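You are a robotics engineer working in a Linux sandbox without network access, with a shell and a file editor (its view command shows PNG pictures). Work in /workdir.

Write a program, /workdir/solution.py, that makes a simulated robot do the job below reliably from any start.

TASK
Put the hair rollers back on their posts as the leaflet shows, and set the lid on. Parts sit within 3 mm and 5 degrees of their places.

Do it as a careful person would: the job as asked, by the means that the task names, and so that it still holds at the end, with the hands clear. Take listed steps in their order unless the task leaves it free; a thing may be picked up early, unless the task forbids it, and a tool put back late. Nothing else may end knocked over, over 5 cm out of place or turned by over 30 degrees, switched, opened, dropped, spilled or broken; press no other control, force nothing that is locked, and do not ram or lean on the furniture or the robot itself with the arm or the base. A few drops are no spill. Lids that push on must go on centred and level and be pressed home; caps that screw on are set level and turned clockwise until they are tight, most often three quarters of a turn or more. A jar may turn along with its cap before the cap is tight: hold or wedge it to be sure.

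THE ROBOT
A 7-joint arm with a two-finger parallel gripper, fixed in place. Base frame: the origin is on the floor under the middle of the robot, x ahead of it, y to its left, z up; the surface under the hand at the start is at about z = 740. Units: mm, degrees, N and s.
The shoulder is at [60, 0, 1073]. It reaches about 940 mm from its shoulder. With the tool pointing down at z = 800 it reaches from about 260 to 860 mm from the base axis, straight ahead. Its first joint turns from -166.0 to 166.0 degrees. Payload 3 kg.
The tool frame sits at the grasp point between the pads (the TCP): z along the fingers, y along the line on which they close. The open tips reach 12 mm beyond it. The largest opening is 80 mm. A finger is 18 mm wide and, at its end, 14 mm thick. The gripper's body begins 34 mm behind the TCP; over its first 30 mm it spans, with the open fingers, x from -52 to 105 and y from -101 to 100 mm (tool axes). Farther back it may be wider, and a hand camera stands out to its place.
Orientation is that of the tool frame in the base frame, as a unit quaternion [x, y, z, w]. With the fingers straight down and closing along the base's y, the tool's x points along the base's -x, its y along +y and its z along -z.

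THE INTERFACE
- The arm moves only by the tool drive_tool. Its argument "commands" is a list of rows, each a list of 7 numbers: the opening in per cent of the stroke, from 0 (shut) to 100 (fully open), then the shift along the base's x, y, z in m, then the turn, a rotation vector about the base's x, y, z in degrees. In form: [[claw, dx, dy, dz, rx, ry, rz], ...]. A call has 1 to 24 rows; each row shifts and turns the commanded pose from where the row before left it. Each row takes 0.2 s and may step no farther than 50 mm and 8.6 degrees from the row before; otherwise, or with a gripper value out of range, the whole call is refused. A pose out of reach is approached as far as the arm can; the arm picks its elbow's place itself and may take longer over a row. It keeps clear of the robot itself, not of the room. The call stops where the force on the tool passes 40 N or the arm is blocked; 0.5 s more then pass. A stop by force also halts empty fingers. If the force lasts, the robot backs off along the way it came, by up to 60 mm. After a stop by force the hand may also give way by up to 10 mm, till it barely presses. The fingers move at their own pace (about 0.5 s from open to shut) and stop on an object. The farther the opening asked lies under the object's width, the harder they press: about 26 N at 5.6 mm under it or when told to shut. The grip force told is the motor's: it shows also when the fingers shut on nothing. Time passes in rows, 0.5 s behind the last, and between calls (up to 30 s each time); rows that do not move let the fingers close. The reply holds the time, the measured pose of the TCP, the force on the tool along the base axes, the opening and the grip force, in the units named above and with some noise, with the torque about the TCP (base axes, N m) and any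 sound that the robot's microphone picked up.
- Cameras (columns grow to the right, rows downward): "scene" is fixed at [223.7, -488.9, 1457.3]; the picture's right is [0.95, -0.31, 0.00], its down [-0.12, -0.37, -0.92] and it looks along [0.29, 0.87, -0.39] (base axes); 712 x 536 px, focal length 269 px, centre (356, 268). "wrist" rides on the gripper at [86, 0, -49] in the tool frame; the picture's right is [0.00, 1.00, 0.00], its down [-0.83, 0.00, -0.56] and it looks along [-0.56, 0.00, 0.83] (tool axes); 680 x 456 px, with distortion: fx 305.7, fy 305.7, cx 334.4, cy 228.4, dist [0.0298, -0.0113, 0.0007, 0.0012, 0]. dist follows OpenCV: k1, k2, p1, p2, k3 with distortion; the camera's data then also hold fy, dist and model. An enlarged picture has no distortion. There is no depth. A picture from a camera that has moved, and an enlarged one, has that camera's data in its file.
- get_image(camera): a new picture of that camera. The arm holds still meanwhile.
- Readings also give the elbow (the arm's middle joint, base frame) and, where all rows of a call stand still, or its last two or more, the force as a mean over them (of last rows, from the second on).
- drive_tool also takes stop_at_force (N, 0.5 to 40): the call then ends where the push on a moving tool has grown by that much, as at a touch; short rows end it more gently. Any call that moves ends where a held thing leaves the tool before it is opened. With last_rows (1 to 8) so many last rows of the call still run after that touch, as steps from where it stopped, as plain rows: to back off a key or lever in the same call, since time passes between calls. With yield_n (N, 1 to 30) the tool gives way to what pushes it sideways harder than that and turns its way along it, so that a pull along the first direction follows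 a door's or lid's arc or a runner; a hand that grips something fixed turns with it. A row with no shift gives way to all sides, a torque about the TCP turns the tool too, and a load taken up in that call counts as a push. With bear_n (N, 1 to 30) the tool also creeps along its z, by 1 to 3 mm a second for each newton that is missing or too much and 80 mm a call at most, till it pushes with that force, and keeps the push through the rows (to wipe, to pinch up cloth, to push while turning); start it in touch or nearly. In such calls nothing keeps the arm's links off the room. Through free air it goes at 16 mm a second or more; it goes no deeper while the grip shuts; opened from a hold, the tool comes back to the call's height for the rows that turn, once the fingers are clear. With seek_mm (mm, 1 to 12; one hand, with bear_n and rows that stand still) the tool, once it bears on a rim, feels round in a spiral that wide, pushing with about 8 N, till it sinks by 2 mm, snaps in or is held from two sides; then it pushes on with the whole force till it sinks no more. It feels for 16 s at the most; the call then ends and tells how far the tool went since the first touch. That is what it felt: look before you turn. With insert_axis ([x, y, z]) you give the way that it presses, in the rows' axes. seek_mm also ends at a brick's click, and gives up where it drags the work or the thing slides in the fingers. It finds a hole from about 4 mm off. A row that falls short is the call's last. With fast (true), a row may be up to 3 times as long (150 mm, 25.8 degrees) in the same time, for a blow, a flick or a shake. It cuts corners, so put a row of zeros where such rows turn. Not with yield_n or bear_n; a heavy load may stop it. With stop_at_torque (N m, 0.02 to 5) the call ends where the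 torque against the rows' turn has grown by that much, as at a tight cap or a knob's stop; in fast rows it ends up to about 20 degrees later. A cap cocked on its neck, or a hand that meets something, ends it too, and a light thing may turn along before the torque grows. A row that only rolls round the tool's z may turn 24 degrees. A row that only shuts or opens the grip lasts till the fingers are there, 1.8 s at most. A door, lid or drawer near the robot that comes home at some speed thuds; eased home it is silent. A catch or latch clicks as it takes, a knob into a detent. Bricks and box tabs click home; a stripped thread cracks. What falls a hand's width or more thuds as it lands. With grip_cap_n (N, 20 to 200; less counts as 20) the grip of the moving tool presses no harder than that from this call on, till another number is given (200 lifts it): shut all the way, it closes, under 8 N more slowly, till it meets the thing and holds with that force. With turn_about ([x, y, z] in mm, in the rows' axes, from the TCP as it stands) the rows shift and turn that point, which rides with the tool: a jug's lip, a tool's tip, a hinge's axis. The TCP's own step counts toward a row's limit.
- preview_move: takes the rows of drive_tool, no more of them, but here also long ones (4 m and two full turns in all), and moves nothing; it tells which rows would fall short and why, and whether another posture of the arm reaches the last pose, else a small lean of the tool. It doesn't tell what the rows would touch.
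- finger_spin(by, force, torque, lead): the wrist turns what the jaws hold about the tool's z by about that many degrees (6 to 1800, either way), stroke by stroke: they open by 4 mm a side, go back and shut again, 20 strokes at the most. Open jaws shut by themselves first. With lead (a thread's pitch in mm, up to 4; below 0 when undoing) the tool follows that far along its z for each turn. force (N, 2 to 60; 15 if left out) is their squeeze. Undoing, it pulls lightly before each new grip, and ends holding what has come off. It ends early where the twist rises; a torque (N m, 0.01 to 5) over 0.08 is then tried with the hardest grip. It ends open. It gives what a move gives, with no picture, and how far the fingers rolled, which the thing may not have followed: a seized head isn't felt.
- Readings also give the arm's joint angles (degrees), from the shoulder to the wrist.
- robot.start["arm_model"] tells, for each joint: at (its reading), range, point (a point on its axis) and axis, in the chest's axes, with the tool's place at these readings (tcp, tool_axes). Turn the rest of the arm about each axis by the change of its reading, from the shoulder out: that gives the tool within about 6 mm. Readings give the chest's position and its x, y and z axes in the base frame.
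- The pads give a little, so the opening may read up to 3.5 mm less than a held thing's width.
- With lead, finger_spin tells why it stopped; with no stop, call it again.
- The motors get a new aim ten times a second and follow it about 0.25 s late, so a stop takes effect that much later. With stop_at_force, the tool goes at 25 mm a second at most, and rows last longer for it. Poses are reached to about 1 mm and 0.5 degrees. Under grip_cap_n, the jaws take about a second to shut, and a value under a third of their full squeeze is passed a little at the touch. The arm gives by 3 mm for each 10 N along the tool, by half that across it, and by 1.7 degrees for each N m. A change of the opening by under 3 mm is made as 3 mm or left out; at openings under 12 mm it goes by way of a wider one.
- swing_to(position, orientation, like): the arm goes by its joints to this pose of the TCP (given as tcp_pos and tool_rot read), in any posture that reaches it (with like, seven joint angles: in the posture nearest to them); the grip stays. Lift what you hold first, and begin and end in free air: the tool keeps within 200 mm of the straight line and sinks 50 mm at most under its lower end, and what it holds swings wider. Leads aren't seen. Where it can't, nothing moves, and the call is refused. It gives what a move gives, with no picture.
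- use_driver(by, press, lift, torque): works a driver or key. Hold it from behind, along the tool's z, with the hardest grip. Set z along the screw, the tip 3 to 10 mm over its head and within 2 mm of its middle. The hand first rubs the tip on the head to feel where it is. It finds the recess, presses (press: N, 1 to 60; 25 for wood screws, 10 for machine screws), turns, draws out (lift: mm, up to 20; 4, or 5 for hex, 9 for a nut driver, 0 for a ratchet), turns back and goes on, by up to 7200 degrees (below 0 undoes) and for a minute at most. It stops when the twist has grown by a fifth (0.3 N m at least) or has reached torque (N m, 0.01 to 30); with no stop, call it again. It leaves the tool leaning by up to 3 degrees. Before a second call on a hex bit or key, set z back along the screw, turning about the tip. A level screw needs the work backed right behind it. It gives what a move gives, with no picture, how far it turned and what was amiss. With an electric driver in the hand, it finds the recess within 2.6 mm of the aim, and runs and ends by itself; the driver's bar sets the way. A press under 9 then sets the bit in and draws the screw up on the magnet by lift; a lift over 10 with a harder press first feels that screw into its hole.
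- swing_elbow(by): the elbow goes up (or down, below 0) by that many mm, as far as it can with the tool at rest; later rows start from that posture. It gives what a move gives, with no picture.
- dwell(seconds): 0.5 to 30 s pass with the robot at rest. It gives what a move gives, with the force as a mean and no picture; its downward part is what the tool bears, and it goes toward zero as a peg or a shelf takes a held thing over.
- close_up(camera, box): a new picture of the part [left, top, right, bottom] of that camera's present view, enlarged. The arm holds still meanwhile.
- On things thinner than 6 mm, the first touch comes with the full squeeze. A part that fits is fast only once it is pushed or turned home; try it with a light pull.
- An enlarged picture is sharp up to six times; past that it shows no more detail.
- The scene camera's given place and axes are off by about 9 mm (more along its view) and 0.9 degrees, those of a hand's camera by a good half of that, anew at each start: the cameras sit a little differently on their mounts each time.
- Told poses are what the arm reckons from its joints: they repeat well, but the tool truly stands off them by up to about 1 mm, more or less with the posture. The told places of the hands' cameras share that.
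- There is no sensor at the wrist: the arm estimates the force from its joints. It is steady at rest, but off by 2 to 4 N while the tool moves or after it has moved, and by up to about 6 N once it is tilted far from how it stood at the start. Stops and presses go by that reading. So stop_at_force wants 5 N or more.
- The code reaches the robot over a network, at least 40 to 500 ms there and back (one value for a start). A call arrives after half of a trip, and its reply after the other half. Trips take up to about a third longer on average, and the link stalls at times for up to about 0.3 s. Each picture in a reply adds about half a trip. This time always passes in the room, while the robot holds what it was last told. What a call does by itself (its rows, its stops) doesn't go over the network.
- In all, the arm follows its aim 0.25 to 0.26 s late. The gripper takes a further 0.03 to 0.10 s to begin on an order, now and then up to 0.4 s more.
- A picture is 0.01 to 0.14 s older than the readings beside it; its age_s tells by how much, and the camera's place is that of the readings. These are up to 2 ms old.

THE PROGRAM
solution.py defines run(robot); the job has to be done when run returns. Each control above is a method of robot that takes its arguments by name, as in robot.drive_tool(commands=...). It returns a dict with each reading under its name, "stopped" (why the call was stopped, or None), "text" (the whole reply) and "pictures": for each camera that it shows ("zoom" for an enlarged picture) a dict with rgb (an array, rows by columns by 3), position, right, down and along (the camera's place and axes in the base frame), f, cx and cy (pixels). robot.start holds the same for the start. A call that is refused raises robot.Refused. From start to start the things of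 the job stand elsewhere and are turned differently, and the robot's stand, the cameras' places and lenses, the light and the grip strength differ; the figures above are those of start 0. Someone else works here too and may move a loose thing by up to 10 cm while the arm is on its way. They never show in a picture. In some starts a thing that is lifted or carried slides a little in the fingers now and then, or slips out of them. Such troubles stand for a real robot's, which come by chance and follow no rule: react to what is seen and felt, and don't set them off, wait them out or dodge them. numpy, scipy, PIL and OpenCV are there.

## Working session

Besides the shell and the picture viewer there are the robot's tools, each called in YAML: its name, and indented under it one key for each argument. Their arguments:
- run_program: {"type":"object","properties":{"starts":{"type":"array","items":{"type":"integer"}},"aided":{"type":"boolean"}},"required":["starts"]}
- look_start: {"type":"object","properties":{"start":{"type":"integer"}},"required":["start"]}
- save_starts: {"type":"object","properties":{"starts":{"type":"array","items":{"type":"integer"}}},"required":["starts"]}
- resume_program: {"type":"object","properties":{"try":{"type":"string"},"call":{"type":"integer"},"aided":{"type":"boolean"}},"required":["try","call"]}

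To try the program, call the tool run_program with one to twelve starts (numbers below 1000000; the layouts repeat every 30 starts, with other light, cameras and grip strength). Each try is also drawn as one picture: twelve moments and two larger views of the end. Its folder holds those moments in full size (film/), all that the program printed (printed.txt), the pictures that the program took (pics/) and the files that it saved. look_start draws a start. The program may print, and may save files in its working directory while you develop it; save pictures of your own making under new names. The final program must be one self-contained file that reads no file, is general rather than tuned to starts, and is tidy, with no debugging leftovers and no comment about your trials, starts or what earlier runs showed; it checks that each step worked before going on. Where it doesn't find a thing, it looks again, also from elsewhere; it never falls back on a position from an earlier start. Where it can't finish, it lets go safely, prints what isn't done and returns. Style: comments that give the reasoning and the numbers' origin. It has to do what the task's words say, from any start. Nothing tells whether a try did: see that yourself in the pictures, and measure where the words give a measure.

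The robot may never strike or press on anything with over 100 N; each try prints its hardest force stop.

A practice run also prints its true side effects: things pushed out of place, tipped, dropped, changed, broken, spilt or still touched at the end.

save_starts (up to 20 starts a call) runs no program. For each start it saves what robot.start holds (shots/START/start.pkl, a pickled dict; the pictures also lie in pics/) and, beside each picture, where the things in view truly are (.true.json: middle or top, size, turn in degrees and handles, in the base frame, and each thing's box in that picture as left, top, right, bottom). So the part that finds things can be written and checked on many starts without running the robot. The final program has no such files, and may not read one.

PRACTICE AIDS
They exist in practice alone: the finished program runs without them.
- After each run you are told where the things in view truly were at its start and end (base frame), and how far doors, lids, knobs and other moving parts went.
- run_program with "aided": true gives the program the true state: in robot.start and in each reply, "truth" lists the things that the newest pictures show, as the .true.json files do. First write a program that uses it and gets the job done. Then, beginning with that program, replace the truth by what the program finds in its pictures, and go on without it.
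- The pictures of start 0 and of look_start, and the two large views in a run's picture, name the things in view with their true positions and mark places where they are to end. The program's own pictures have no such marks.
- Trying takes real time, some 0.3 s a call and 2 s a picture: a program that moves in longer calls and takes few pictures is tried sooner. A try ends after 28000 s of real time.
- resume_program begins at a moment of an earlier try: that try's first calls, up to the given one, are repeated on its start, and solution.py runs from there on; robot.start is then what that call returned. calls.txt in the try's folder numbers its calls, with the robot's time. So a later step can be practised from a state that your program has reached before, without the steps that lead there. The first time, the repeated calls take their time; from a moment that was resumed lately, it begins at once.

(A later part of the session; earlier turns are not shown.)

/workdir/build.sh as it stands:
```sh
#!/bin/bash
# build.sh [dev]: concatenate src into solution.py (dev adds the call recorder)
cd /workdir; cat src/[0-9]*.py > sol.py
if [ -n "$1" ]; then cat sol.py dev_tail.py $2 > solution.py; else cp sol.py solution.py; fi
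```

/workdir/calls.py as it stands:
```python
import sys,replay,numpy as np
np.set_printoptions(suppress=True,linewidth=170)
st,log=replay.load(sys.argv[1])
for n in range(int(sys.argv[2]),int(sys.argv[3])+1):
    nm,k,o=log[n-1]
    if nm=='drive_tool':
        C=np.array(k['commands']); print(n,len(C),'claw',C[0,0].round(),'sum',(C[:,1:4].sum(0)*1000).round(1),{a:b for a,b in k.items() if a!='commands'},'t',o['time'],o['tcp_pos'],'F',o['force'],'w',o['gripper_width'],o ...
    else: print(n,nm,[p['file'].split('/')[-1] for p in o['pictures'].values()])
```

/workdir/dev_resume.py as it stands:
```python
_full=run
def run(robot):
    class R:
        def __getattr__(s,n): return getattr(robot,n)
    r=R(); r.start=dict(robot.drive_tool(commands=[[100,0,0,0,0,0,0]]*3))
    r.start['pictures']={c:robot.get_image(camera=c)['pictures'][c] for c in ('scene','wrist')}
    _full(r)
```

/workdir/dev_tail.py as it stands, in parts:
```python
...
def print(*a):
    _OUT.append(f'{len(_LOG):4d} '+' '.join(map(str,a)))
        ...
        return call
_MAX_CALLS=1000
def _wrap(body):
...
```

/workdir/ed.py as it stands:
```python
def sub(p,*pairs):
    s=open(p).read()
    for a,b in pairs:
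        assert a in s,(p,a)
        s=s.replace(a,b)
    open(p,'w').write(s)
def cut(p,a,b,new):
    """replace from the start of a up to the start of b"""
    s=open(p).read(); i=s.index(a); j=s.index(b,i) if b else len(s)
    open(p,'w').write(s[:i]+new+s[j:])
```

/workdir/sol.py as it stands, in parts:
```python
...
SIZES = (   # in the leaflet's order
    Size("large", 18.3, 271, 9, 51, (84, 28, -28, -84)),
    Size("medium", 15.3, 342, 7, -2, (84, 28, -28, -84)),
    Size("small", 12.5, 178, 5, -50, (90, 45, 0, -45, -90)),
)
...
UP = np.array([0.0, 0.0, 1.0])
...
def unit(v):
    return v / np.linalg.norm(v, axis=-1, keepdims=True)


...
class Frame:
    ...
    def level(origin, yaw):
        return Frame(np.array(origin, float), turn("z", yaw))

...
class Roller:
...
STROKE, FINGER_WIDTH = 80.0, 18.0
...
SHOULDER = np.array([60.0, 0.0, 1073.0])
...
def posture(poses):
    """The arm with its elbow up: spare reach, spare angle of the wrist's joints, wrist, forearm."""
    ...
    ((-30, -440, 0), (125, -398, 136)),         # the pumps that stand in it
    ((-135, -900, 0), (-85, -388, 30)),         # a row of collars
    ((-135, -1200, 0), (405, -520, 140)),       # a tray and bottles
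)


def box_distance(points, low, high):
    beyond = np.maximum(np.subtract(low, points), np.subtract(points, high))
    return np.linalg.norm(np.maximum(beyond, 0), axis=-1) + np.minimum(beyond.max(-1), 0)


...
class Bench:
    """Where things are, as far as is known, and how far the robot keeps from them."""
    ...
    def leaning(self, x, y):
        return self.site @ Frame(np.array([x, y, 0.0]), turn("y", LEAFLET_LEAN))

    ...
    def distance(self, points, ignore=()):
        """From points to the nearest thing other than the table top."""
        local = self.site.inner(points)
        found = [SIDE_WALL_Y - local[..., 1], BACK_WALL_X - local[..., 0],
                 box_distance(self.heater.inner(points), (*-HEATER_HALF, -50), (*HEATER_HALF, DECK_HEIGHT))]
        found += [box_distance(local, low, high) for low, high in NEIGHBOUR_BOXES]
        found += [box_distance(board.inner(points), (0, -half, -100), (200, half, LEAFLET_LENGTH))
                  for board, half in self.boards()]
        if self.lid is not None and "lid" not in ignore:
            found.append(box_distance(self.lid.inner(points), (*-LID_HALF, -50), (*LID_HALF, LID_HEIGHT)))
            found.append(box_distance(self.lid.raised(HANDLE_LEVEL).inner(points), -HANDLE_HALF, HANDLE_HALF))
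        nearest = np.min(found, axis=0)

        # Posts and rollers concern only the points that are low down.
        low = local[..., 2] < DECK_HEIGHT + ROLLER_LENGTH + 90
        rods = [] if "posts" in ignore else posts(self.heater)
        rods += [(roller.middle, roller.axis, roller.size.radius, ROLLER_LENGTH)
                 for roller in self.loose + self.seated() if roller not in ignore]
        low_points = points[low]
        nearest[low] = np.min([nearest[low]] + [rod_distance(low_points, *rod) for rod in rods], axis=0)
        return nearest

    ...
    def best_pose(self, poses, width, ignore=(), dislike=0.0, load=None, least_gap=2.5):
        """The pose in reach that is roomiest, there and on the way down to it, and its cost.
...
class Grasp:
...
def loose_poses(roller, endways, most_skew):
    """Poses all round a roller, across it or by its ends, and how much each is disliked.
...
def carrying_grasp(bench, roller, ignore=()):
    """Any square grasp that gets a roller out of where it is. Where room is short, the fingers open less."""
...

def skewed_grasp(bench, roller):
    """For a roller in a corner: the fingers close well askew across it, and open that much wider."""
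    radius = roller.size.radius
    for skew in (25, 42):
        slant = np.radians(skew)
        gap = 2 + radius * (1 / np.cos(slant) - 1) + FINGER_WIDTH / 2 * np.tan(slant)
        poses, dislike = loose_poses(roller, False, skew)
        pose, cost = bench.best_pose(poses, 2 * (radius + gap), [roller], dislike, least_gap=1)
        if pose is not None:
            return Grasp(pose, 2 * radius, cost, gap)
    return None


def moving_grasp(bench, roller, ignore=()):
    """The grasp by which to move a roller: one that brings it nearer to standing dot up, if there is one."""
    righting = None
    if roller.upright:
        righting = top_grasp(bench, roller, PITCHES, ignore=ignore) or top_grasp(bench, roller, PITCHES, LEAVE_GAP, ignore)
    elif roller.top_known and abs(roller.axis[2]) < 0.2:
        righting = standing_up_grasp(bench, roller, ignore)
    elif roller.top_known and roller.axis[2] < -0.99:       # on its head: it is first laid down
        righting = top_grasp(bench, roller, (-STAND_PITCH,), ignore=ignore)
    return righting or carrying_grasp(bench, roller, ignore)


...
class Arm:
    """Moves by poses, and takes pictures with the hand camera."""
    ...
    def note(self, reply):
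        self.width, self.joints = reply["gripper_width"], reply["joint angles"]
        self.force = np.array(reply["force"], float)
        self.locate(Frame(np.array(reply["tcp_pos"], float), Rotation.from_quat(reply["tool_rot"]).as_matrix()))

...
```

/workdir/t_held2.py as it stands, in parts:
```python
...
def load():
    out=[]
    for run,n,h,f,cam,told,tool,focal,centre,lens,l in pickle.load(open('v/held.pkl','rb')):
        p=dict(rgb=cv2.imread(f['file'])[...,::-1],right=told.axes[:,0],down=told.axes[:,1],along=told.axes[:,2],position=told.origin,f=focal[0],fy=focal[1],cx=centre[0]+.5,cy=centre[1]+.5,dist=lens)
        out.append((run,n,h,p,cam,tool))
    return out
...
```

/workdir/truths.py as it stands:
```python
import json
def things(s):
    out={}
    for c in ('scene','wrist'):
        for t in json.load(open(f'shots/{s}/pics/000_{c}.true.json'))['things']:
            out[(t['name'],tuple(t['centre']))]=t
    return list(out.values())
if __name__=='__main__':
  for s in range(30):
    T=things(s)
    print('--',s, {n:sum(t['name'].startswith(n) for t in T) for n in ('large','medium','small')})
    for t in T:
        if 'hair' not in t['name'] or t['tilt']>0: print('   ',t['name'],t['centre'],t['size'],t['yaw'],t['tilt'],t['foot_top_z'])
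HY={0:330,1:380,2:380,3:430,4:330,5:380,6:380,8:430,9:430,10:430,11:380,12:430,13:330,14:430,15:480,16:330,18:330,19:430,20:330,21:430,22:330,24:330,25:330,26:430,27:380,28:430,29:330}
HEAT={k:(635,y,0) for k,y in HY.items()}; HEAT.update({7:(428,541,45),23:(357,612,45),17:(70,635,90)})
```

resume_program:
  try: "033_start111"
  call: 669

```text
start 111: the program ran to its end; ended at 2869 s after 776 calls; force stops 0; side effects: none; picture: runs/035_start111/film.png
truly, at the start (base frame, mm): large hair roller middle [462.0, 341.0, 771.0], turned 103.0 degrees; large hair roller middle [444.0, 135.0, 771.0], turned 109.0 degrees; large hair roller middle [670.0, 255.0, 771.0], turned 90.0 degrees; large hair roller middle [800.0, 170.0, 771.0], turned 66.0 degrees; medium hair roller middle [551.0, 235.0, 771.0], turned 73.0 degrees; medium hair roller middle [592.0, 168.0, 771.0], turned 83.0 degrees; medium hair roller middle [794.0, 231.0, 771.0], turned 100.0 degrees; medium hair roller middle [873.0, 152.0, 755.0], turned 93.0 degrees; small hair roller middle [481.0, 284.0, 771.0], turned 67.0 degrees; small hair roller middle [601.0, 247.0, 771.0], turned 103.0 degrees; small hair roller middle [617.0, 96.0, 771.0], turned 58.0 degrees; small hair roller middle [666.0, 155.0, 771.0], turned 80.0 degrees; small hair roller middle [744.0, 210.0, 752.0], turned -7.0 degrees; clear lid middle [644.0, 672.0, 789.0], turned -5.0 degrees; white pump middle [618.0, 20.0, 812.0], turned 90.0 degrees; screw collar middle [524.0, 30.0, 748.0], turned 90.0 degrees
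truly, at the end (base frame, mm): large hair roller middle [686.0, 346.0, 812.0], turned -22.0 degrees; large hair roller middle [686.0, 402.0, 812.0], turned 137.0 degrees; large hair roller middle [686.0, 515.0, 812.0], turned 82.0 degrees; large hair roller middle [686.0, 459.0, 812.0], turned 74.0 degrees; medium hair roller middle [633.0, 403.0, 812.0], turned 87.0 degrees; medium hair roller middle [633.0, 458.0, 812.0], turned 106.0 degrees; medium hair roller middle [633.0, 515.0, 812.0], turned 122.0 degrees; medium hair roller middle [633.0, 347.0, 812.0], turned -165.0 degrees; small hair roller middle [585.0, 475.0, 812.0], turned 149.0 degrees; small hair roller middle [585.0, 430.0, 812.0], turned 156.0 degrees; small hair roller middle [554.0, -7.0, 752.0], turned 11.0 degrees; small hair roller middle [585.0, 521.0, 812.0], turned 110.0 degrees; small hair roller middle [584.0, 386.0, 812.0], turned -171.0 degrees; clear lid middle [644.0, 672.0, 789.0], turned -5.0 degrees; roller heater middle [635.0, 430.0, 784.0], turned -90.0 degrees; screw collar middle [507.0, 20.0, 748.0], turned 112.0 degrees
926 s;   47 Setback: the arm did not get where it was sent (stopped in row 6: |  134 Setback: the arm did not get where it was sent (stopped in row 11 |  215 Setback: no small roller is to be seen |  294 Setback: no small roller is to be seen |  373 Setback: no small roller is to be seen |  454 Setback: no small roller is to be seen |  533 Setback: no small roller is to be seen |  612 Setback: no small roller is to be seen |  691 Setback: no small roller is to be seen |  770 Setback: no small roller is to be seen |  773 Not done: 1 of the rollers are not on their posts. |  773 Not done: the lid is not on.
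```

```bash
cd /workdir; head -40 runs/035_start111/out.txt | cut -c1-220; python calls.py 035_start111 36 50 | cut -c1-190;  python calls.py 035_start111 122 136 | cut -c1-190; cat slips.py
```

```text
  24   refit [-7.4  1.9 -0. ] 0.6 0.73
  24 posts [np.float32(2.8), np.float32(0.8)] [634.6 430.2 740. ] [-2.44 -3.47 -7.22  0.02  0.62 -0.3 ] 0.04758809174857717
  37   anyhow small [572.6  53.7 752.5] [-0.85 -0.52  0.  ] 1.0 0.98
  41  take small [573.  54. 753.] [-0.9 -0.5  0. ] True [562.  48. 759. 182.  10.   8.] 62
  47    [stopped: stopped in row 6: the held thing left the tool; the commanded pose is now the measured one]
  47 Setback: the arm did not get where it was sent (stopped in row 6: the held thing left the tool; the commanded pose is now the measured one)
  72   refit [-0.1  0.1 -0. ] 0.0 0.72
  83   anyhow small [590.1  51.4 752.2] [-0.98 -0.17  0.03] 0.73 0.49
  86   stock [0, 1, 2, 3, 4, 5, 6, 7, 8, 9, 10, 11] [('s', [590.0, 51.0, 752.0], [1.0, 0.2, -0.0], True)] 1
  90  take small [590.  51. 752.] [ 1.   0.2 -0. ] True [567.  48. 760. 182.  10.   8.] 46
  97   load 24.5 foot [ 2.  -0.1  0.6] top [ 2.1 -0.1 -0.1] 0.92
 103   load 24.5 foot [ 2.  -0.1  0.6] top [ 2.1 -0.1 -0.1] 0.96
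 104   down [514. 139. 760. -68.  11.   0.] 3.0 [505.5 160.3 752.9] [-0.38  0.92 -0.  ]
 117   anyhow small [502.9 160.5 752. ] [-0.39  0.92  0.  ] 1.0 0.99
 125  take small [503. 161. 752.] [-0.4  0.9  0. ] True [495. 180. 757. 113.  45.   0.] 8
 132   load 25.2 foot [-0.6 -0.1  1.4] top [ 0.6 -0.1  0.3] 1.0
 134    [stopped: stopped in row 11: the held thing left the tool; the commanded pose is now the measured on]
 134 Setback: the arm did not get where it was sent (stopped in row 11: the held thing left the tool; the commanded pose is now the measured one)
 158   refit [ 0. -0. -0.] -0.0 0.71
 169   anyhow small [554.4  -6.6 751.9] [ 0.2  -0.98  0.  ] 0.98 1.0
 172   anyhow small [554.4  -6.5 751.9] [ 0.19 -0.98  0.01] 0.99 1.0
 176   anyhow small [554.3  -6.6 752. ] [ 0.2  -0.98  0.01] 0.99 1.0
 176   stock [0, 1, 2, 3, 4, 5, 6, 7, 8, 9, 10, 11] [] 0
 198   refit [-0.1  0.1 -0. ] -0.0 0.69
 208   anyhow small [554.4  -6.5 752. ] [-0.19  0.98 -0.01] 0.98 1.0
 211   anyhow small [554.4  -6.5 751.9] [-0.19  0.98 -0.01] 0.97 1.0
 215   anyhow small [554.3  -6.5 752. ] [-0.2   0.98 -0.  ] 0.96 1.0
 215   stock [0, 1, 2, 3, 4, 5, 6, 7, 8, 9, 10, 11] [] 0
 215 Setback: no small roller is to be seen
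 237   refit [-0.1 -0.   0. ] 0.0 0.71
 248   anyhow small [554.2  -6.5 752. ] [-0.2   0.98 -0.  ] 0.99 1.0
 251   anyhow small [554.3  -6.5 752.1] [-0.2   0.98 -0.  ] 0.99 1.0
 255   anyhow small [554.3  -6.5 752.1] [-0.2   0.98 -0.  ] 0.98 1.0
 255   stock [0, 1, 2, 3, 4, 5, 6, 7, 8, 9, 10, 11] [] 0
 277   refit [-0.   0.1 -0. ] 0.0 0.69
 287   anyhow small [554.2  -6.5 752.2] [-0.19  0.98 -0.01] 0.99 1.0
 290   anyhow small [554.2  -6.5 752.2] [-0.19  0.98 -0.01] 0.99 1.0
 294   anyhow small [554.2  -6.5 752.3] [-0.2   0.98 -0.  ] 0.97 1.0
 294   stock [0, 1, 2, 3, 4, 5, 6, 7, 8, 9, 10, 11] [] 0
 294 Setback: no small roller is to be seen
import glob,pickle,sys,numpy as np
from truths import HEAT
tot=0
for f in sorted(glob.glob(f'runs/{sys.argv[1] if sys.argv[1:] else ""}*/log.pkl')):
    st,log=pickle.load(open(f,'rb')); s=int(f.split('start')[1].split('/')[0].split('_')[0])
    if not log or len(log[0])!=3: continue
    lifts=sum(1 for nm,k,o in log if k.get('grip_cap_n')); tot+=lifts
    ev=[]
    for n,(nm,k,o) in enumerate(log,1):
        if o.get('stopped') and 'left the tool' in o['stopped']:
            m=max(i for i in range(n) if log[i][0]=='drive_tool' and log[i][1]['commands'][0][0]>0)
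            ev.append((n,np.round(np.array(o['tcp_pos'])-[*HEAT[s%30][:2],740]).tolist(),'from',np.round(np.array(log[m][2]['tcp_pos'])-[*HEAT[s%30][:2],740]).tolist(),round(o['time']-log[m][2]['time'],1)))
    if lifts or ev: print(f.split('/')[1],lifts,ev)
print(tot)[ WARN:0@0.020] global loadsave.cpp:275 findDecoder imread_('runs/035_start111/pics/000_scene.png'): can't open/read file: check file path/integrity
Traceback (most recent call last):
  File "/workdir/calls.py", line 3, in <module>
    st,log=replay.load(sys.argv[1])
           ~~~~~~~~~~~^^^^^^^^^^^^^
  File "/workdir/replay.py", line 7, in load
    p['file']=f'runs/{run}/pics/000_{c}.png'; p['rgb']=cv2.imread(p['file'])[...,::-1].copy()
                                                       ~~~~~~~~~~~~~~~~~~~~~^^^^^^^^^^
TypeError: 'NoneType' object is not subscriptable
[ WARN:0@0.014] global loadsave.cpp:275 findDecoder imread_('runs/035_start111/pics/000_scene.png'): can't open/read file: check file path/integrity
Traceback (most recent call last):
  File "/workdir/calls.py", line 3, in <module>
    st,log=replay.load(sys.argv[1])
           ~~~~~~~~~~~^^^^^^^^^^^^^
  File "/workdir/replay.py", line 7, in load
    p['file']=f'runs/{run}/pics/000_{c}.png'; p['rgb']=cv2.imread(p['file'])[...,::-1].copy()
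                                                       ~~~~~~~~~~~~~~~~~~~~~^^^^^^^^^^
TypeError: 'NoneType' object is not subscriptable
```

View /workdir/runs/035_start111/film.png

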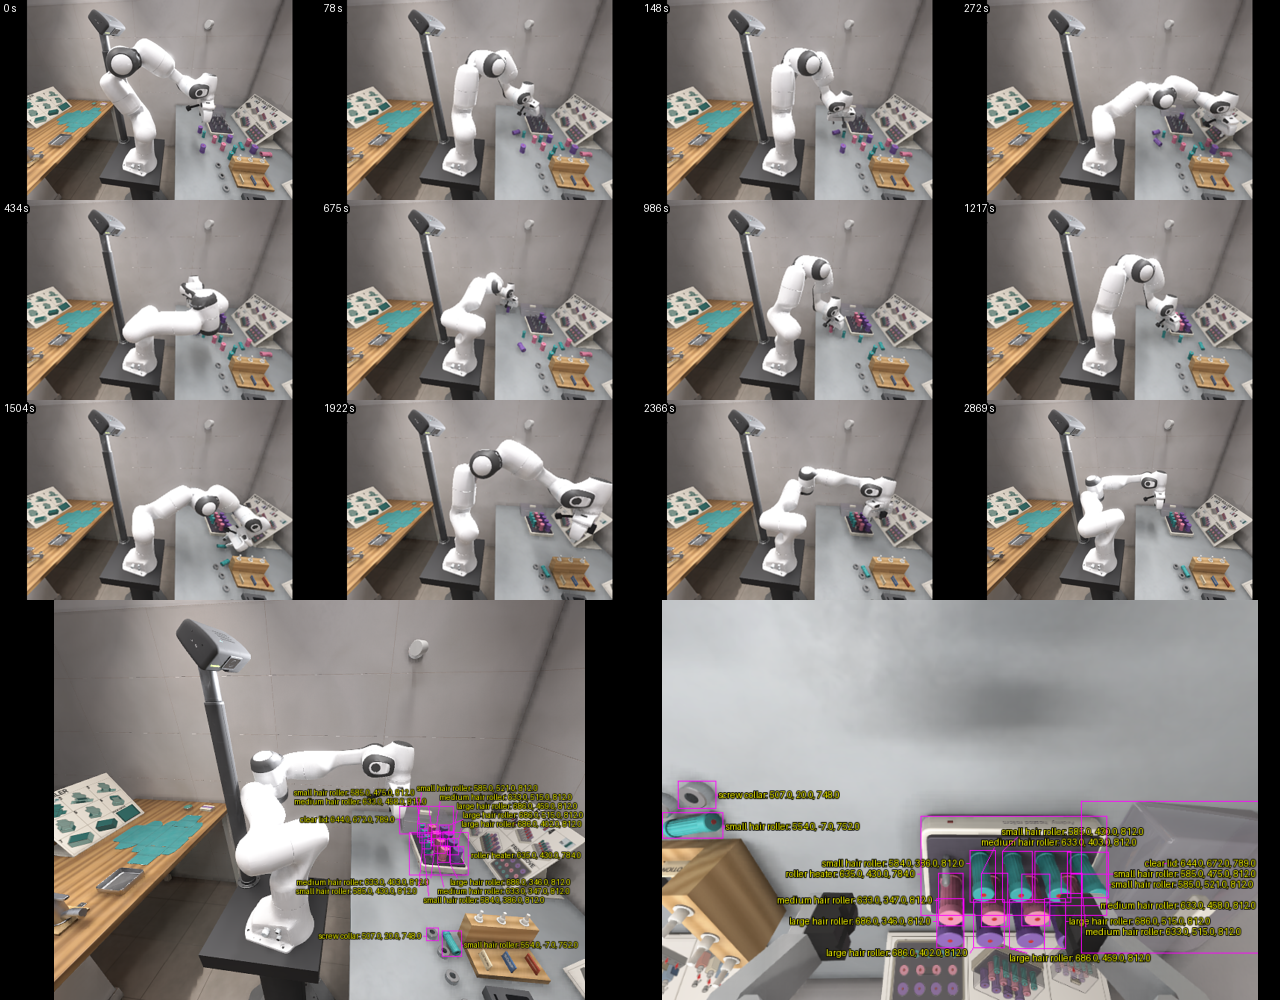

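```bash
cd /workdir; sed -n 380,560p src/40_view.py; python - <<'E'
from truths import *
import numpy as np
for s in (0,1,3,7,15,17,22,29):
    x,y,a=HEAT[s]; c,sn=np.cos(np.radians(a)),np.sin(np.radians(a))
    print(s,[(t['name'][:6],np.round([(t['centre'][0]-x)*c+(t['centre'][1]-y)*sn,-(t['centre'][0]-x)*sn+(t['centre'][1]-y)*c]).astype(int).tolist(),t['size']) for t in things(s) if 'collar' in t['name']][:4])
E
```

```text
            middle = view.on_level(centres[label], bench.table + size.radius)
            distance = np.linalg.norm(middle - view.frame.origin)
            area = stats[label, cv2.CC_STAT_AREA] * (distance / view.focal[0]) ** 2
            if distance < 520 and area > 2.5 * size.radius ** 2 and bench.on_table(middle):
                roller = explain_patch(view, bench, size, (labels == label), centres[label], spare)
                if roller is not None:
                    found.append(roller)
    return found


def explain_patch(view, bench, size, blob, centre, spare):
    """The resting pose of a roller that covers a coloured patch best, or None."""
    guesses = []
    for floor in (0, DECK_HEIGHT):
        for axis in [-UP, *ring(1, 24)[:12]]:
            height = floor + (ROLLER_LENGTH / 2 if axis[2] else size.radius)
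            middle = view.on_level(centre, bench.table + height)
            if bench.over_heater(middle) == (floor > 0):
                guesses.append(Roller(size, middle, axis, top_known=False))

    def match(roller):
        shadow = view.shadow(roller.rims()) & spare
        return (shadow & blob).sum() / max((shadow | blob).sum(), 1)

    fits = []
    for guess in sorted(guesses, key=match)[-3:]:
        give = (15, 0.01, 15, 0.01, 15, 0.01) if guess.lying else (15, 15, 0.01, 0.01, 0.01, 0.01)
        roller, found = fit_roller(guess, [view], give, (9, 6, 4, 2.5, 2))
        fits.append((match(roller) + found / 2, roller))
    score, roller = max(fits, key=lambda fit: fit[0], default=(0, None))
    return roller if score > 1.0 and bench.on_table(roller.middle) else None


def evidence(views, size, bench, points):
    """For each point, how many pictures show a roller's colour there that no known one explains, less how many don't."""
    total = 0
    for view in views:
        vote = np.where(view.coloured(size), view.open, -view.open)
        for middle, _, radius, length in posts(bench.heater):
            vote[view.shadow(middle + drum(radius + 1, length + 2)) & (vote < 0)] = 0
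        for roller in bench.loose + bench.seated():
            vote[view.shadow(roller.rims(1.5)) & ((vote < 0) | (roller.size is size))] = 0
        total = total + view.sample(vote, points)
    return total


def block_grid(low, high, step):
    ticks = [np.arange(a, b, step) for a, b in zip(low, high)]
    return lattice(*ticks).reshape(*map(len, ticks), 3)


def stray_places(views, size, bench):
    """The few places where the pictures best agree that a roller is which isn't yet known."""
    grid = bench.site.outer(block_grid((TABLE_FRONT_X, NEIGHBOUR_Y - 200, 12), (BACK_WALL_X, SIDE_WALL_Y, 140), 7))
    field = gaussian_filter(evidence(views, size, bench, grid), 0.7)
    field -= 0.002 * (grid[..., 2] - bench.table)       # along a single sight line, the lowest place is the likeliest
    peaks = (field == maximum_filter(field, 9)) & (field > 0.5)
    places = grid[peaks][np.argsort(-field[peaks])]
    return list(places[bench.distance(places, ["posts"]) > 5][:3])      # this rules out those printed on the leaflet


def fit_anyhow(views, size, bench, near):
    """A roller near a point, however it leans or is perched, from pictures taken from several sides; or None."""
    step, pad = 3.0, 13
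    grid = block_grid((*near[:2] - 100, bench.table - 30), (*near[:2] + 100, bench.table + 190), step)
    field = np.where(grid[..., 2] > bench.table, evidence(views, size, bench, grid) / len(views), -1)
    rank = gaussian_filter(field, 2) - 0.002 * np.linalg.norm(grid - near, axis=-1)
    rank = rank[pad:-pad, pad:-pad, pad:-pad]
    middles = np.column_stack(np.unravel_index(np.argsort(-rank, axis=None)[:900], rank.shape)) + pad

    def filled(cells):
        cells = np.clip(np.round(cells).astype(int), 0, np.array(field.shape) - 1)
        return field[cells[..., 0], cells[..., 1], cells[..., 2]].mean(-1)

    hull, guesses = drum(size.radius - 3, ROLLER_LENGTH - 5, 4), []
    for rise in np.radians((0, 15, 30, 45, 60, 75, 90)):
        for axis in ring(np.cos(rise), max(round(24 * np.cos(rise)), 1)) + np.sin(rise) * UP:
            scores = filled(middles[:, None] + Roller(size, np.zeros(3), axis).frame().outer(hull) / step)
            guesses.append((scores.max(), Roller(size, grid[tuple(middles[scores.argmax()])], axis, top_known=False)))
    fits = []
    for _, guess in sorted(guesses, key=lambda guess: -guess[0])[:6]:
        roller, found = fit_roller(guess, views, (8, 8, 8, 15, 15, 0.01), (6, 4, 3, 2, 2, 1.5))
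        fits.append((found, filled((roller.frame().outer(hull) - grid[0, 0, 0]) / step), roller))
    found, share, roller = max(fits, key=lambda fit: fit[0] + fit[1])
    print("  anyhow", size.name, roller.middle.round(1), roller.axis.round(2), round(found, 2), round(share, 2))
    apart = bench.distance(roller.middle[None], ["posts"])[0] > 5      # it may have fallen over a post
    return roller if found > 0.3 and share > 0.25 and apart else None


def standing_rollers(view, bench):
    """The loose rollers that stand dot up, on the table or the deck.

    A sight line to a dot crosses both levels. Where both would do, the outline's size decides.
    """
    found = []
    for low in upright_rollers(view, bench, 0):
        high = Roller(low.size, view.on_level(view.project(low.top), low.top[2] + DECK_HEIGHT) - UP * ROLLER_LENGTH / 2, UP)
        if any(np.linalg.norm(high.middle - seat.middle) < 8 for seat in bench.seated()):
            continue
        options = [roller for roller in (low, high) if bench.over_heater(roller.middle) == (roller is high)]
        if len(options) == 2:
            options = [max(options, key=lambda roller: fit_roller(roller, [view], np.full(6, 0.1), (2.5,))[1])]
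        found += [roller for roller in options if confirmed(view, roller)]
    return found


def rollers_in(view, bench, hidden=()):
    """The loose rollers that a picture shows, but for the hidden ones, which are better known already."""
    standing = standing_rollers(view, bench)
    for known in hidden:
        if known.examined:      # the dot of one that leans or is perched would be taken for a standing roller's
            shadow = view.shadow(known.rims())
            standing = [one for one in standing if one.size is not known.size or view.sample(shadow, one.top[None])[0] < 0.5]
    return standing + other_rollers(view, bench, [*standing, *hidden, *bench.seated()])


def confirmed(view, roller):
    """Whether the roller's colour fills the place where its whole body should appear."""
    points = roller.middle + np.linspace(-22, 22, 7)[:, None] * roller.axis
    points = points[view.sees(points)]
    return not len(points) or view.sample(view.any_roller(), points).mean() > 0.4


def calibrate(camera, views, bench):
    """Find how the hand camera really sits from the same dots in several views.

    Returns the dots' positions and the median miss in mm.
    """
    dots, sightings = [], []
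    for view in views:
        for roller in upright_rollers(view, bench, 0) + upright_rollers(view, bench, DECK_HEIGHT):
            if bench.over_heater(roller.top) != (roller.top[2] > bench.table + ROLLER_LENGTH + 10):
                continue
            # Before calibration a dot is up to 12 mm off; like rollers stand farther apart than 30.
            same = [n for n, dot in enumerate(dots) if np.linalg.norm(dot - roller.top) < 18]
            if not same:
                dots.append(roller.top)
            sightings.append((view, same[0] if same else len(dots) - 1, view.project(roller.top)))
    often = [n for n in range(len(dots)) if sum(number == n for _, number, _ in sightings) >= 3]
    if len(often) < 4:
        return [], np.inf
    groups = [(view, [often.index(n) for v, n, _ in sightings if v is view and n in often],
               np.array([pixel for v, n, pixel in sightings if v is view and n in often])) for view in views]

    def misses(values):
        camera.error, places = values[:6], values[6:].reshape(-1, 3)
        across = [np.cross(places[numbers] - view.frame.origin, view.rays(pixels))
                  for view, numbers, pixels in groups if numbers]
        # Views from above tell the height poorly. The task's figures for it and for the mount count as weak measures.
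        return np.r_[np.vstack(across).ravel(), 0.25 * (places - guesses)[:, 2], 0.1 * values[:6] / np.repeat([5, 0.5], 3)]

    guesses = np.array([dots[n] for n in often])
    fit = least_squares(misses, np.r_[camera.error, guesses.ravel()], loss="cauchy", f_scale=0.5)
    camera.error = fit.x[:6]
    return fit.x[6:].reshape(-1, 3), np.median(np.linalg.norm(fit.fun[:-6 - len(often)].reshape(-1, 3), axis=1))


def end_mark(view, roller):
    """+1 if the picture shows that the dot is at the roller's supposed top, -1 if at its foot, else 0."""
    frame = roller.frame()
    eye = frame.inner(view.frame.origin)
    end = np.sign(eye[2])
    face = UP * end * ROLLER_LENGTH / 2
    middle = frame.outer(face + np.vstack([ring(0.7, 6), ring(1.5, 8)]))
    brim = frame.outer(face + ring(roller.size.radius - 3))
    if end * unit(eye - face)[2] < 0.45 or not view.sees(brim).all():
        return 0
    if view.sample(view.coloured(roller.size), brim).mean() < 0.7:      # something else is in front of it
        return 0
    inner, outer = (np.array([np.median(view.sample(view.rgb[..., k], points)) for k in range(3)])
                    for points in (middle, brim))
    # The dot is as red as any roller or redder, with little blue; the hole is a darker shade of the roller.
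    if inner[0] > 0.72 * outer[0] and inner[0] > 1.9 * inner[2]:
        return int(end)
    return -int(end) if inner.sum() < 0.72 * outer.sum() and inner[0] < 0.72 * outer[0] else 0


# ---------------------------------------------------------------------------------
# The leaflet and the lid. Both are found by their cream colour on a bluish grey ground.
# ---------------------------------------------------------------------------------

0 []
1 [('screw ', [-111, -466], [31.0, 31.0, 16.0])]
3 []
7 []
15 [('screw ', [-111, -400], [31.0, 31.0, 16.0])]
17 []
22 []
29 [('screw ', [-111, -400], [31.0, 31.0, 16.0])]
```

```bash
cd /workdir; python - <<'E'
import pickle,numpy as np
np.set_printoptions(suppress=True,linewidth=170)
st,log=pickle.load(open('runs/035_start111/log.pkl','rb'))
for n in list(range(41,50))+list(range(92,98))+list(range(127,136)):
    nm,k,o=log[n-1]
    if nm=='drive_tool':
        C=np.array(k['commands']); print(n,len(C),'claw',C[0,0].round(),'sum',(C[:,1:4].sum(0)*1000).round(),C[:,4:].sum(0).round(),'t',o['time'],o['tcp_pos'],'F',o['force'],'w',o['gripper_width'],o['grasp_force'],(o['stopped'] or '')[:40])
    else: print(n,nm)
E
python slips.py 0[23] 2>&1 | grep -v "\[\]$" | cut -c1-600
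```

```text
41 get_image
42 3 claw 67.0 sum [  1.  -2. -20.] [0. 0. 0.] t 1651.0 [562.1, 55.0, 804.6] F [-0.7, -0.5, 1.7] w 55.8 0.2 
43 12 claw 67.0 sum [  0.  -7. -45.] [-0.  0.  0.] t 1654.1 [562.2, 48.5, 759.4] F [0.1, 0.1, 2.7] w 52.9 0.1 
44 5 claw 38.0 sum [0. 0. 0.] [0. 0. 0.] t 1656.5 [562.2, 48.7, 759.4] F [0.5, 0.2, 2.0] w 24.5 28.4 
45 4 claw 0.0 sum [-0.  4. 30.] [0. 0. 0.] t 1658.1 [561.8, 52.7, 788.6] F [1.5, 0.5, 0.3] w 24.5 27.8 
46 preview_move
47 6 claw 0.0 sum [  0.   0. 136.] [0. 0. 0.] t 1659.9 [561.7, 52.8, 924.8] F [0.6, -0.5, 0.4] w 1.8 0.0 stopped in row 6: the held thing left th
48 2 claw 0.0 sum [0. 0. 0.] [0. 0. 0.] t 1661.0 [561.7, 52.8, 924.7] F [0.5, 0.0, 0.2] w 0.0 26.7 
49 2 claw 8.0 sum [0. 0. 0.] [0. 0. 0.] t 1662.2 [561.7, 52.8, 924.7] F [0.6, -0.1, 0.2] w 6.1 0.1 
92 12 claw 50.0 sum [  0.  -6. -45.] [ 0. -0. -0.] t 1744.4 [567.2, 48.5, 759.7] F [-0.8, 0.3, 1.6] w 40.0 0.2 
93 5 claw 38.0 sum [0. 0. 0.] [0. 0. 0.] t 1746.3 [567.2, 48.6, 759.7] F [-0.7, 0.4, 1.4] w 24.5 28.2 
94 5 claw 0.0 sum [-0.  4. 30.] [0. 0. 0.] t 1747.9 [566.7, 52.5, 789.2] F [2.3, -0.9, 0.4] w 24.5 27.4 
95 preview_move
96 6 claw 0.0 sum [  0.   0. 136.] [0. 0. 0.] t 1750.0 [567.5, 52.5, 925.8] F [0.3, -0.7, 0.2] w 24.5 28.1 
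97 get_image
127 12 claw 46.0 sum [ -0.  -0. -45.] [0. 0. 0.] t 1817.1 [494.7, 180.1, 757.3] F [0.5, -0.2, 2.4] w 37.1 0.0 
128 5 claw 38.0 sum [0. 0. 0.] [0. 0. 0.] t 1818.9 [494.6, 180.1, 757.3] F [0.6, -0.2, 2.6] w 25.2 27.4 
129 5 claw 0.0 sum [-0. -0. 30.] [0. 0. 0.] t 1820.6 [494.4, 180.2, 787.2] F [0.9, 0.0, 0.6] w 25.2 27.0 
130 preview_move
131 6 claw 0.0 sum [  0.   0. 138.] [0. 0. 0.] t 1822.6 [494.3, 180.6, 924.7] F [1.0, 0.5, 0.9] w 25.2 27.0 
132 get_image
133 preview_move
134 23 claw 0.0 sum [ 39.   4. -27.] [ 88.   6. -38.] t 1826.1 [514.5, 182.1, 925.3] F [-1.8, 0.3, 2.4] w 0.0 26.9 stopped in row 11: the held thing left t
135 2 claw 0.0 sum [0. 0. 0.] [0. 0. 0.] t 1827.2 [514.4, 182.0, 925.3] F [-1.4, 0.5, 2.5] w 0.0 26.9 
022_start102 25 [(26, [-138.0, -77.0, 183.0], 'from', [-153.0, -94.0, 52.0], 3.9), (200, [-29.0, -237.0, 172.0], 'from', [-29.0, -237.0, 52.0], 3.4), (299, [166.0, -332.0, 15.0], 'from', [166.0, -332.0, 15.0], 0.0), (340, [-220.0, -91.0, 83.0], 'from', [-220.0, -91.0, 53.0], 1.4)]
022_start104 22 [(219, [140.0, -107.0, 19.0], 'from', [140.0, -107.0, 19.0], 0.0)]
022_start119 22 [(119, [-222.0, 60.0, 78.0], 'from', [-164.0, 113.0, 19.0], 11.0)]
024_start138 21 [(25, [-224.0, -127.0, 84.0], 'from', [-223.0, -127.0, 54.0], 1.7)]
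024_start150 19 [(142, [189.0, -241.0, 15.0], 'from', [189.0, -241.0, 15.0], 0.0)]
024_start38 25 [(77, [-111.0, -347.0, 84.0], 'from', [-111.0, -347.0, 55.0], 1.8), (197, [168.0, -185.0, 254.0], 'from', [185.0, -202.0, 54.0], 4.1), (251, [40.0, -207.0, 139.0], 'from', [40.0, -206.0, 16.0], 2.8), (552, [-172.0, 237.0, 225.0], 'from', [-165.0, 249.0, 94.0], 3.2), (571, [-162.0, 266.0, 209.0], 'from', [-161.0, 266.0, 94.0], 2.9)]
033_start107 8 [(26, [115.0, -138.0, 184.0], 'from', [157.0, -178.0, 54.0], 3.5)]
033_start111 25 [(26, [-154.0, -74.0, 186.0], 'from', [-173.0, -89.0, 54.0], 3.1), (90, [-190.0, -295.0, 175.0], 'from', [-190.0, -295.0, 54.0], 2.9), (468, [32.0, -275.0, 162.0], 'from', [32.0, -275.0, 54.0], 3.1), (549, [-21.0, -308.0, 185.0], 'from', [-18.0, -334.0, 54.0], 3.8)]
033_start113 26 [(106, [280.0, -72.0, 84.0], 'from', [279.0, -72.0, 54.0], 1.3)]
033_start119 30 [(353, [-65.0, -225.0, 84.0], 'from', [-65.0, -225.0, 54.0], 1.7), (494, [-12.0, -242.0, 181.0], 'from', [-12.0, -242.0, 54.0], 3.1), (567, [-13.0, -234.0, 185.0], 'from', [-11.0, -241.0, 54.0], 3.3)]
033_start122 24 [(253, [-238.0, -43.0, 48.0], 'from', [-238.0, -42.0, 18.0], 1.7)]
035_start111 3 [(47, [-73.0, -377.0, 185.0], 'from', [-73.0, -381.0, 19.0], 3.4), (134, [-120.0, -248.0, 185.0], 'from', [-140.0, -250.0, 17.0], 7.2)]
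498
```

```bash
cd /workdir; python - <<'E'
from ed import *
sub('src/30_plan.py',
('''    ((-135, -900, 0), (-85, -388, 30)),         # a row of collars
''',''),
('''    ((-135, -1200, 0), (405, -520, 140)),       # a tray and bottles
)
''','''    ((-90, -1200, 0), (405, -520, 140)),        # a tray and bottles
)
COLLARS = (-129, -1200, 0), (-93, -383, 18)     # a row of light, loose ones, with gaps between them
'''),
('''        if self.lid is not None and "lid" not in ignore:''','''        if "collars" not in ignore:
            found.append(box_distance(local, *COLLARS))
        if self.lid is not None and "lid" not in ignore:'''))
sub('src/40_view.py',('bench.distance(places, ["posts"]) > 5','bench.distance(places, ["posts", "collars"]) > 5'),
('''["posts"])[0] > 5      # it may have fallen over a post''','''["posts", "collars"])[0] > 5   # it may lie over or between those'''))
cut('src/35_grasp.py','def skewed_grasp(','def moving_grasp(','''def cornered_grasp(bench, roller):
    """The last resorts for a roller that has fallen into a corner.

    The fingers close well askew across it, and open that much wider; or they feel their way in among the collars.
    """
    radius = roller.size.radius
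    for skew in (25, 42):
        slant = np.radians(skew)
        gap = 2 + radius * (1 / np.cos(slant) - 1) + FINGER_WIDTH / 2 * np.tan(slant)
        poses, dislike = loose_poses(roller, False, skew)
        pose, cost = bench.best_pose(poses, 2 * (radius + gap), [roller], dislike, least_gap=1)
        if pose is not None:
            return Grasp(pose, 2 * radius, cost, gap)
    return carrying_grasp(bench, roller, ["collars"])


''')
sub('src/85_job.py',('skewed_grasp','cornered_grasp'))
E
./build.sh dev; python - <<'E'
from sol import *
import glob,pickle
np.set_printoptions(suppress=True,linewidth=170,precision=1)
b=Bench(Frame.level([635,430,740],0)); b.leaflet=b.leaning(210,0); b.filled=set(range(12))
for p,a in (([572.5,53.8,752.5],[-.85,-.53,0]),([554.4,-6.5,752.5],[-.2,.98,0]),([560,-20,752.5],[1,.1,0]),([524,-3,752.5],[1,0,0]),([560,-70,752.5],[0.5,1,0])):
    r=Roller(SIZES[2],np.array(p),unit(np.array(a,float))); b.loose=[r]
    print(moving_grasp(b,r),cornered_grasp(b,r))
# elbow statistics
L=[]
for f in sorted(glob.glob('runs/0[23]*/log.pkl')):
    st,log=pickle.load(open(f,'rb')); a=Arm.__new__(Arm); l=[]
    for nm,k,o in log:
        if 'elbow' in o:
            a.note(o); w=posture(a.pose[None])[2][0]; side=unit(np.cross(UP,w-SHOULDER)); l.append(((o['elbow']-SHOULDER)@side,o['elbow'][2]))
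    if len(l)>200: l=np.array(l); print(f.split('/')[1],np.percentile(abs(l[:,0]),[50,90,100]).round(),l[:,1].min().round(),end=' | ')
E
python - <<'E'
from truths import *
import collections
C=collections.Counter()
import glob,json
for s in list(range(30))+list(range(60,99)):
    if s%30 in (7,17,23): continue
    x,y,a=HEAT[s%30]
    for t in things(s):
        if not any(k in t['name'] for k in('hair','lid','heater')): C[(t['name'],round(t['centre'][0]-x),round(t['centre'][1]-y),tuple(t['size']))]+=1
print(C)
E
```

```text
None Grasp(pose=array([562.3,  48.4, 759.4, 181.9,  10. ,   8. ]), span=25.0, cost=np.float64(62.70912542716396), gap=np.float64(14.42404551876026))
None Grasp(pose=array([548.9,  15.7, 759.4, 109. ,  50. ,  -8. ]), span=25.0, cost=np.float64(28.67068984118815), gap=6.0)
None None
None Grasp(pose=array([501.,  -3., 756.,   0.,   0.,   0.]), span=25.0, cost=np.float64(5.798701954445139), gap=6.0)
None None
022_start101 [ 22.  77. 150.] 1102.0 | 022_start102 [ 49. 153. 289.] 1091.0 | 022_start104 [ 46.  87. 224.] 1098.0 | 022_start105 [ 86. 183. 238.] 1102.0 | 022_start107 [ 61. 102. 188.] 1125.0 | 022_start119 [ 39.  90. 235.] 1120.0 | 022_start120 [ 72. 115. 208.] 1053.0 | 022_start122 [ 54. 111. 260.] 1131.0 | 024_start135 [ 84. 182. 254.] 1073.0 | 024_start137 [ 29.  68. 156.] 1075.0 | 024_start138 [ 19.  44. 100.] 1081.0 | 024_start140 [ 28.  62. 113.] 1068.0 | 024_start149 [15. 40. 89.] 1117.0 | 024_start150 [ 34.  91. 127.] 1073.0 | 024_start38 [ 36.  84. 149.] 1065.0 | 024_start41 [14. 46. 80.] 1105.0 | 027_start140 [ 39.  91. 135.] 1164.0 | 033_start101 [ 17.  49. 196.] 1111.0 | 033_start104 [ 36.  69. 206.] 1104.0 | 033_start108 [ 18.  73. 184.] 1076.0 | 033_start111 [ 25.  75. 278.] 1068.0 | 033_start113 [ 37.  86. 216.] 1053.0 | 033_start119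 [ 29.  69. 224.] 1133.0 | 033_start122 [ 57. 105. 149.] 1092.0 | 035_start111 [ 99. 280. 312.] 1103.0 | Counter({('white pump', -17, -410, (22.0, 22.0, 124.0)): 36, ('screw collar', -111, -400, (31.0, 31.0, 16.0)): 19, ('screw collar', -111, -532, (31.0, 31.0, 16.0)): 9, ('screw collar', -111, -466, (31.0, 31.0, 16.0)): 5, ('white pump', 45, -410, (22.0, 22.0, 124.0)): 5, ('pump spout', -107, -612, (26.0, 55.0, 22.0)): 3})
```

```bash
cd /workdir; python - <<'E'
from ed import *
sub('src/30_plan.py',('((-90, -1200, 0), (405, -520, 140)),        #','((-135, -1200, 0), (405, -520, 140)),       #'))
E
sed -i 's/^_MAX_CALLS=1000/_MAX_CALLS=1500/' dev_tail.py; ./build.sh dev dev_resume.py; head -2 runs/035_start111/calls.txt; wc -l runs/035_start111/calls.txt; grep -n "" runs/035_start111/calls.txt | sed -n 805,815p
```

```text
1 3.1 s drive_tool
2 3.2 s get_image
1445 runs/035_start111/calls.txt
805:805 1823.2 s preview_move
806:806 1826.1 s drive_tool
807:807 1827.2 s drive_tool
808:808 1828.4 s drive_tool
809:809 1830.5 s drive_tool
810:810 1830.7 s preview_move
811:811 1835.0 s drive_tool
812:812 1835.1 s get_image
813:813 1835.5 s preview_move
814:814 1838.6 s drive_tool
815:815 1838.7 s get_image
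```

resume_program:
  try: "035_start111"
  call: 812

```text
start 111: the program ran to its end; ended at 2333 s after 291 calls; force stops 0; side effects: none; picture: runs/036_start111/film.png
truly, at the start (base frame, mm): large hair roller middle [462.0, 341.0, 771.0], turned 103.0 degrees; large hair roller middle [444.0, 135.0, 771.0], turned 109.0 degrees; large hair roller middle [670.0, 255.0, 771.0], turned 90.0 degrees; large hair roller middle [800.0, 170.0, 771.0], turned 66.0 degrees; medium hair roller middle [551.0, 235.0, 771.0], turned 73.0 degrees; medium hair roller middle [592.0, 168.0, 771.0], turned 83.0 degrees; medium hair roller middle [794.0, 231.0, 771.0], turned 100.0 degrees; medium hair roller middle [873.0, 152.0, 755.0], turned 93.0 degrees; small hair roller middle [481.0, 284.0, 771.0], turned 67.0 degrees; small hair roller middle [601.0, 247.0, 771.0], turned 103.0 degrees; small hair roller middle [617.0, 96.0, 771.0], turned 58.0 degrees; small hair roller middle [666.0, 155.0, 771.0], turned 80.0 degrees; small hair roller middle [744.0, 210.0, 752.0], turned -7.0 degrees; clear lid middle [644.0, 672.0, 789.0], turned -5.0 degrees; white pump middle [618.0, 20.0, 812.0], turned 90.0 degrees; screw collar middle [524.0, 30.0, 748.0], turned 90.0 degrees
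truly, at the end (base frame, mm): large hair roller middle [686.0, 346.0, 812.0], turned -22.0 degrees; large hair roller middle [686.0, 402.0, 812.0], turned 137.0 degrees; large hair roller middle [686.0, 515.0, 812.0], turned 82.0 degrees; large hair roller middle [686.0, 459.0, 812.0], turned 74.0 degrees; medium hair roller middle [633.0, 403.0, 812.0], turned 87.0 degrees; medium hair roller middle [633.0, 458.0, 812.0], turned 106.0 degrees; medium hair roller middle [633.0, 515.0, 812.0], turned 122.0 degrees; medium hair roller middle [633.0, 347.0, 812.0], turned -165.0 degrees; small hair roller middle [585.0, 475.0, 812.0], turned 149.0 degrees; small hair roller middle [585.0, 430.0, 812.0], turned 156.0 degrees; small hair roller middle [584.0, 341.0, 812.0], turned -94.0 degrees; small hair roller middle [585.0, 521.0, 812.0], turned 110.0 degrees; small hair roller middle [584.0, 386.0, 812.0], turned -171.0 degrees; clear lid middle [634.0, 430.0, 823.0], turned 90.0 degrees; roller heater middle [635.0, 430.0, 784.0], turned -90.0 degrees; screw collar middle [507.0, 20.0, 748.0], turned 112.0 degrees
402 s;  118 Setback: the arm did not get where it was sent (stopped in row 4: |  288 Done: the rollers are on their posts and the lid is on.
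```

```bash
cd /workdir; cut -c1-200 runs/036_start111/out.txt | head -40
```

```text
  38   refit [-7.4  1.8 -0. ] 0.4 0.72
  38 posts [np.float32(2.8), np.float32(0.7)] [634.7 430.4 740. ] [-2.28 -3.34 -7.21  0.07  0.6  -0.24] 0.03492943405558044
  52   anyhow small [589.2 246.9 752.1] [ 1.   -0.07  0.01] 0.99 0.98
  60  take small [589. 247. 752.] [-1.   0.1 -0. ] True [589. 247. 756.  86.   0.   0.] 9
  67   load 61.9 foot [-0.3 -0.1  0.2] top [-0.3 -0.1  0.2] 0.95
  72   load 61.9 foot [-0.3 -0.1  0.1] top [-0.3 -0.1  0.1] 1.0
  73   down [565. 161. 757. -68.   0.   0.] 1.9 [564.8 161.  751.9] [0.93 0.38 0.  ]
  86   anyhow small [564.5 160.8 752.2] [-0.93 -0.38 -0.  ] 0.92 1.0
  94  take small [564. 161. 752.] [0.9 0.4 0. ] True [584. 169. 757.  22.  45.   0.] 7
 101   load 25.6 foot [-0.5 -0.1  0.9] top [ 0.4 -0.1  0.1] 1.0
 105   load 25.6 foot [-1.4  0.   1.7] top [ 0.5  0.  -0.1] 0.88
 106   down [564. 186. 792.  75. -45.   0.] 2.9 [564.8 190.4 770.9] [-0.01 -0.    1.  ]
 112  take small [564. 190. 771.] [0. 0. 1.] True [564. 190. 794.  22.   0.   0.] 1
 118    [stopped: stopped in row 4: the held thing left the tool; the commanded pose is now the measured one]
 118 Setback: the arm did not get where it was sent (stopped in row 4: the held thing left the tool; the commanded pose is now the measured one)
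 142   refit [-0.3  0.  -0. ] 0.0 0.71
 153   anyhow small [521.  245.1 752.2] [-0.67  0.74  0.  ] 0.98 0.98
 153   stock [0, 1, 2, 3, 4, 5, 6, 7, 8, 9, 10, 11] [('s', [521.0, 245.0, 752.0], [-0.7, 0.7, 0.0], True)] 1
 157  take small [521. 245. 752.] [-0.7  0.7  0. ] True [521. 245. 756. -48.  10.   0.] 5
 164   load 24.8 foot [ 0.6 -0.   0.1] top [ 0.6 -0.   0.1] 0.88
 168   load 24.8 foot [ 0.6 -0.1  0.1] top [ 0.6 -0.1  0.2] 0.92
 169   down [474. 191. 756. -45.  10.   0.] 2.0 [474.6 191.  752.1] [-0.71  0.71 -0.  ]
 182   anyhow small [474.4 191.1 752.2] [-0.71  0.71  0.  ] 1.0 0.99
 185  take small [474. 191. 752.] [-0.7  0.7  0. ] True [460. 206. 757. 135.  45.   0.] 8
 192   load 25.2 foot [-0.2  0.   1.2] top [0.6 0.  0.4] 1.0
 196   load 25.2 foot [-1.2  0.   2. ] top [0.8 0.  0.2] 0.98
 197   down [445. 245. 792.  90. -44.  -0.] 3.4 [443.9 251.6 771.5] [ 0. -0.  1.]
 203  take small [444. 250. 771.] [0. 0. 1.] True [444. 250. 794.  30.   0.   0.] 1
 210   load 25.2 foot [0.  0.  0.5] top [-0.   0.   0.5] 1.0
 210   heater [-0.1 -0.   0. ] 0.79
 212   mount 12 [584. 340. 835.  45.  -0.  -0.] 2.0
 221   refit [0.  0.1 0. ] 0.0 0.58
 233  lid at [242.5  -9.4 -33.7] [-95.   0.   0.]
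 233  drag [559. 673. 830. 188.  30.   0.] [-180.   -0.   -0.]
 237   touch 9.546307473388135 [0.6 1.4 2. ]
 238   dragged [-167.5    3.4    1.4   -0.1    0.6   -0.7] [ 7.1  0.  24.4]
 253  lid at [245.5 157.1 -33.7] [85.1 -0.  -0. ]
 257  lid [-0.1  0.1 -0. ] 1.0 [477. 676. 834.  -5.  -8.   0.] 20.0
 267   in hand [-0.1 -0.2 -0.1] [ 0.  -0.1 -0. ] 0.82
 269   set [634.3 430.  868.1  90.   -8.4   0.2] 14.4 [ 0.3  0.6 14.4  0.2  0.   0.1] [ 1.1  0.9 -0.8]
```

```bash
cd /workdir; ./build.sh dev; python -c "import solution"
```

```text
(no output)
```

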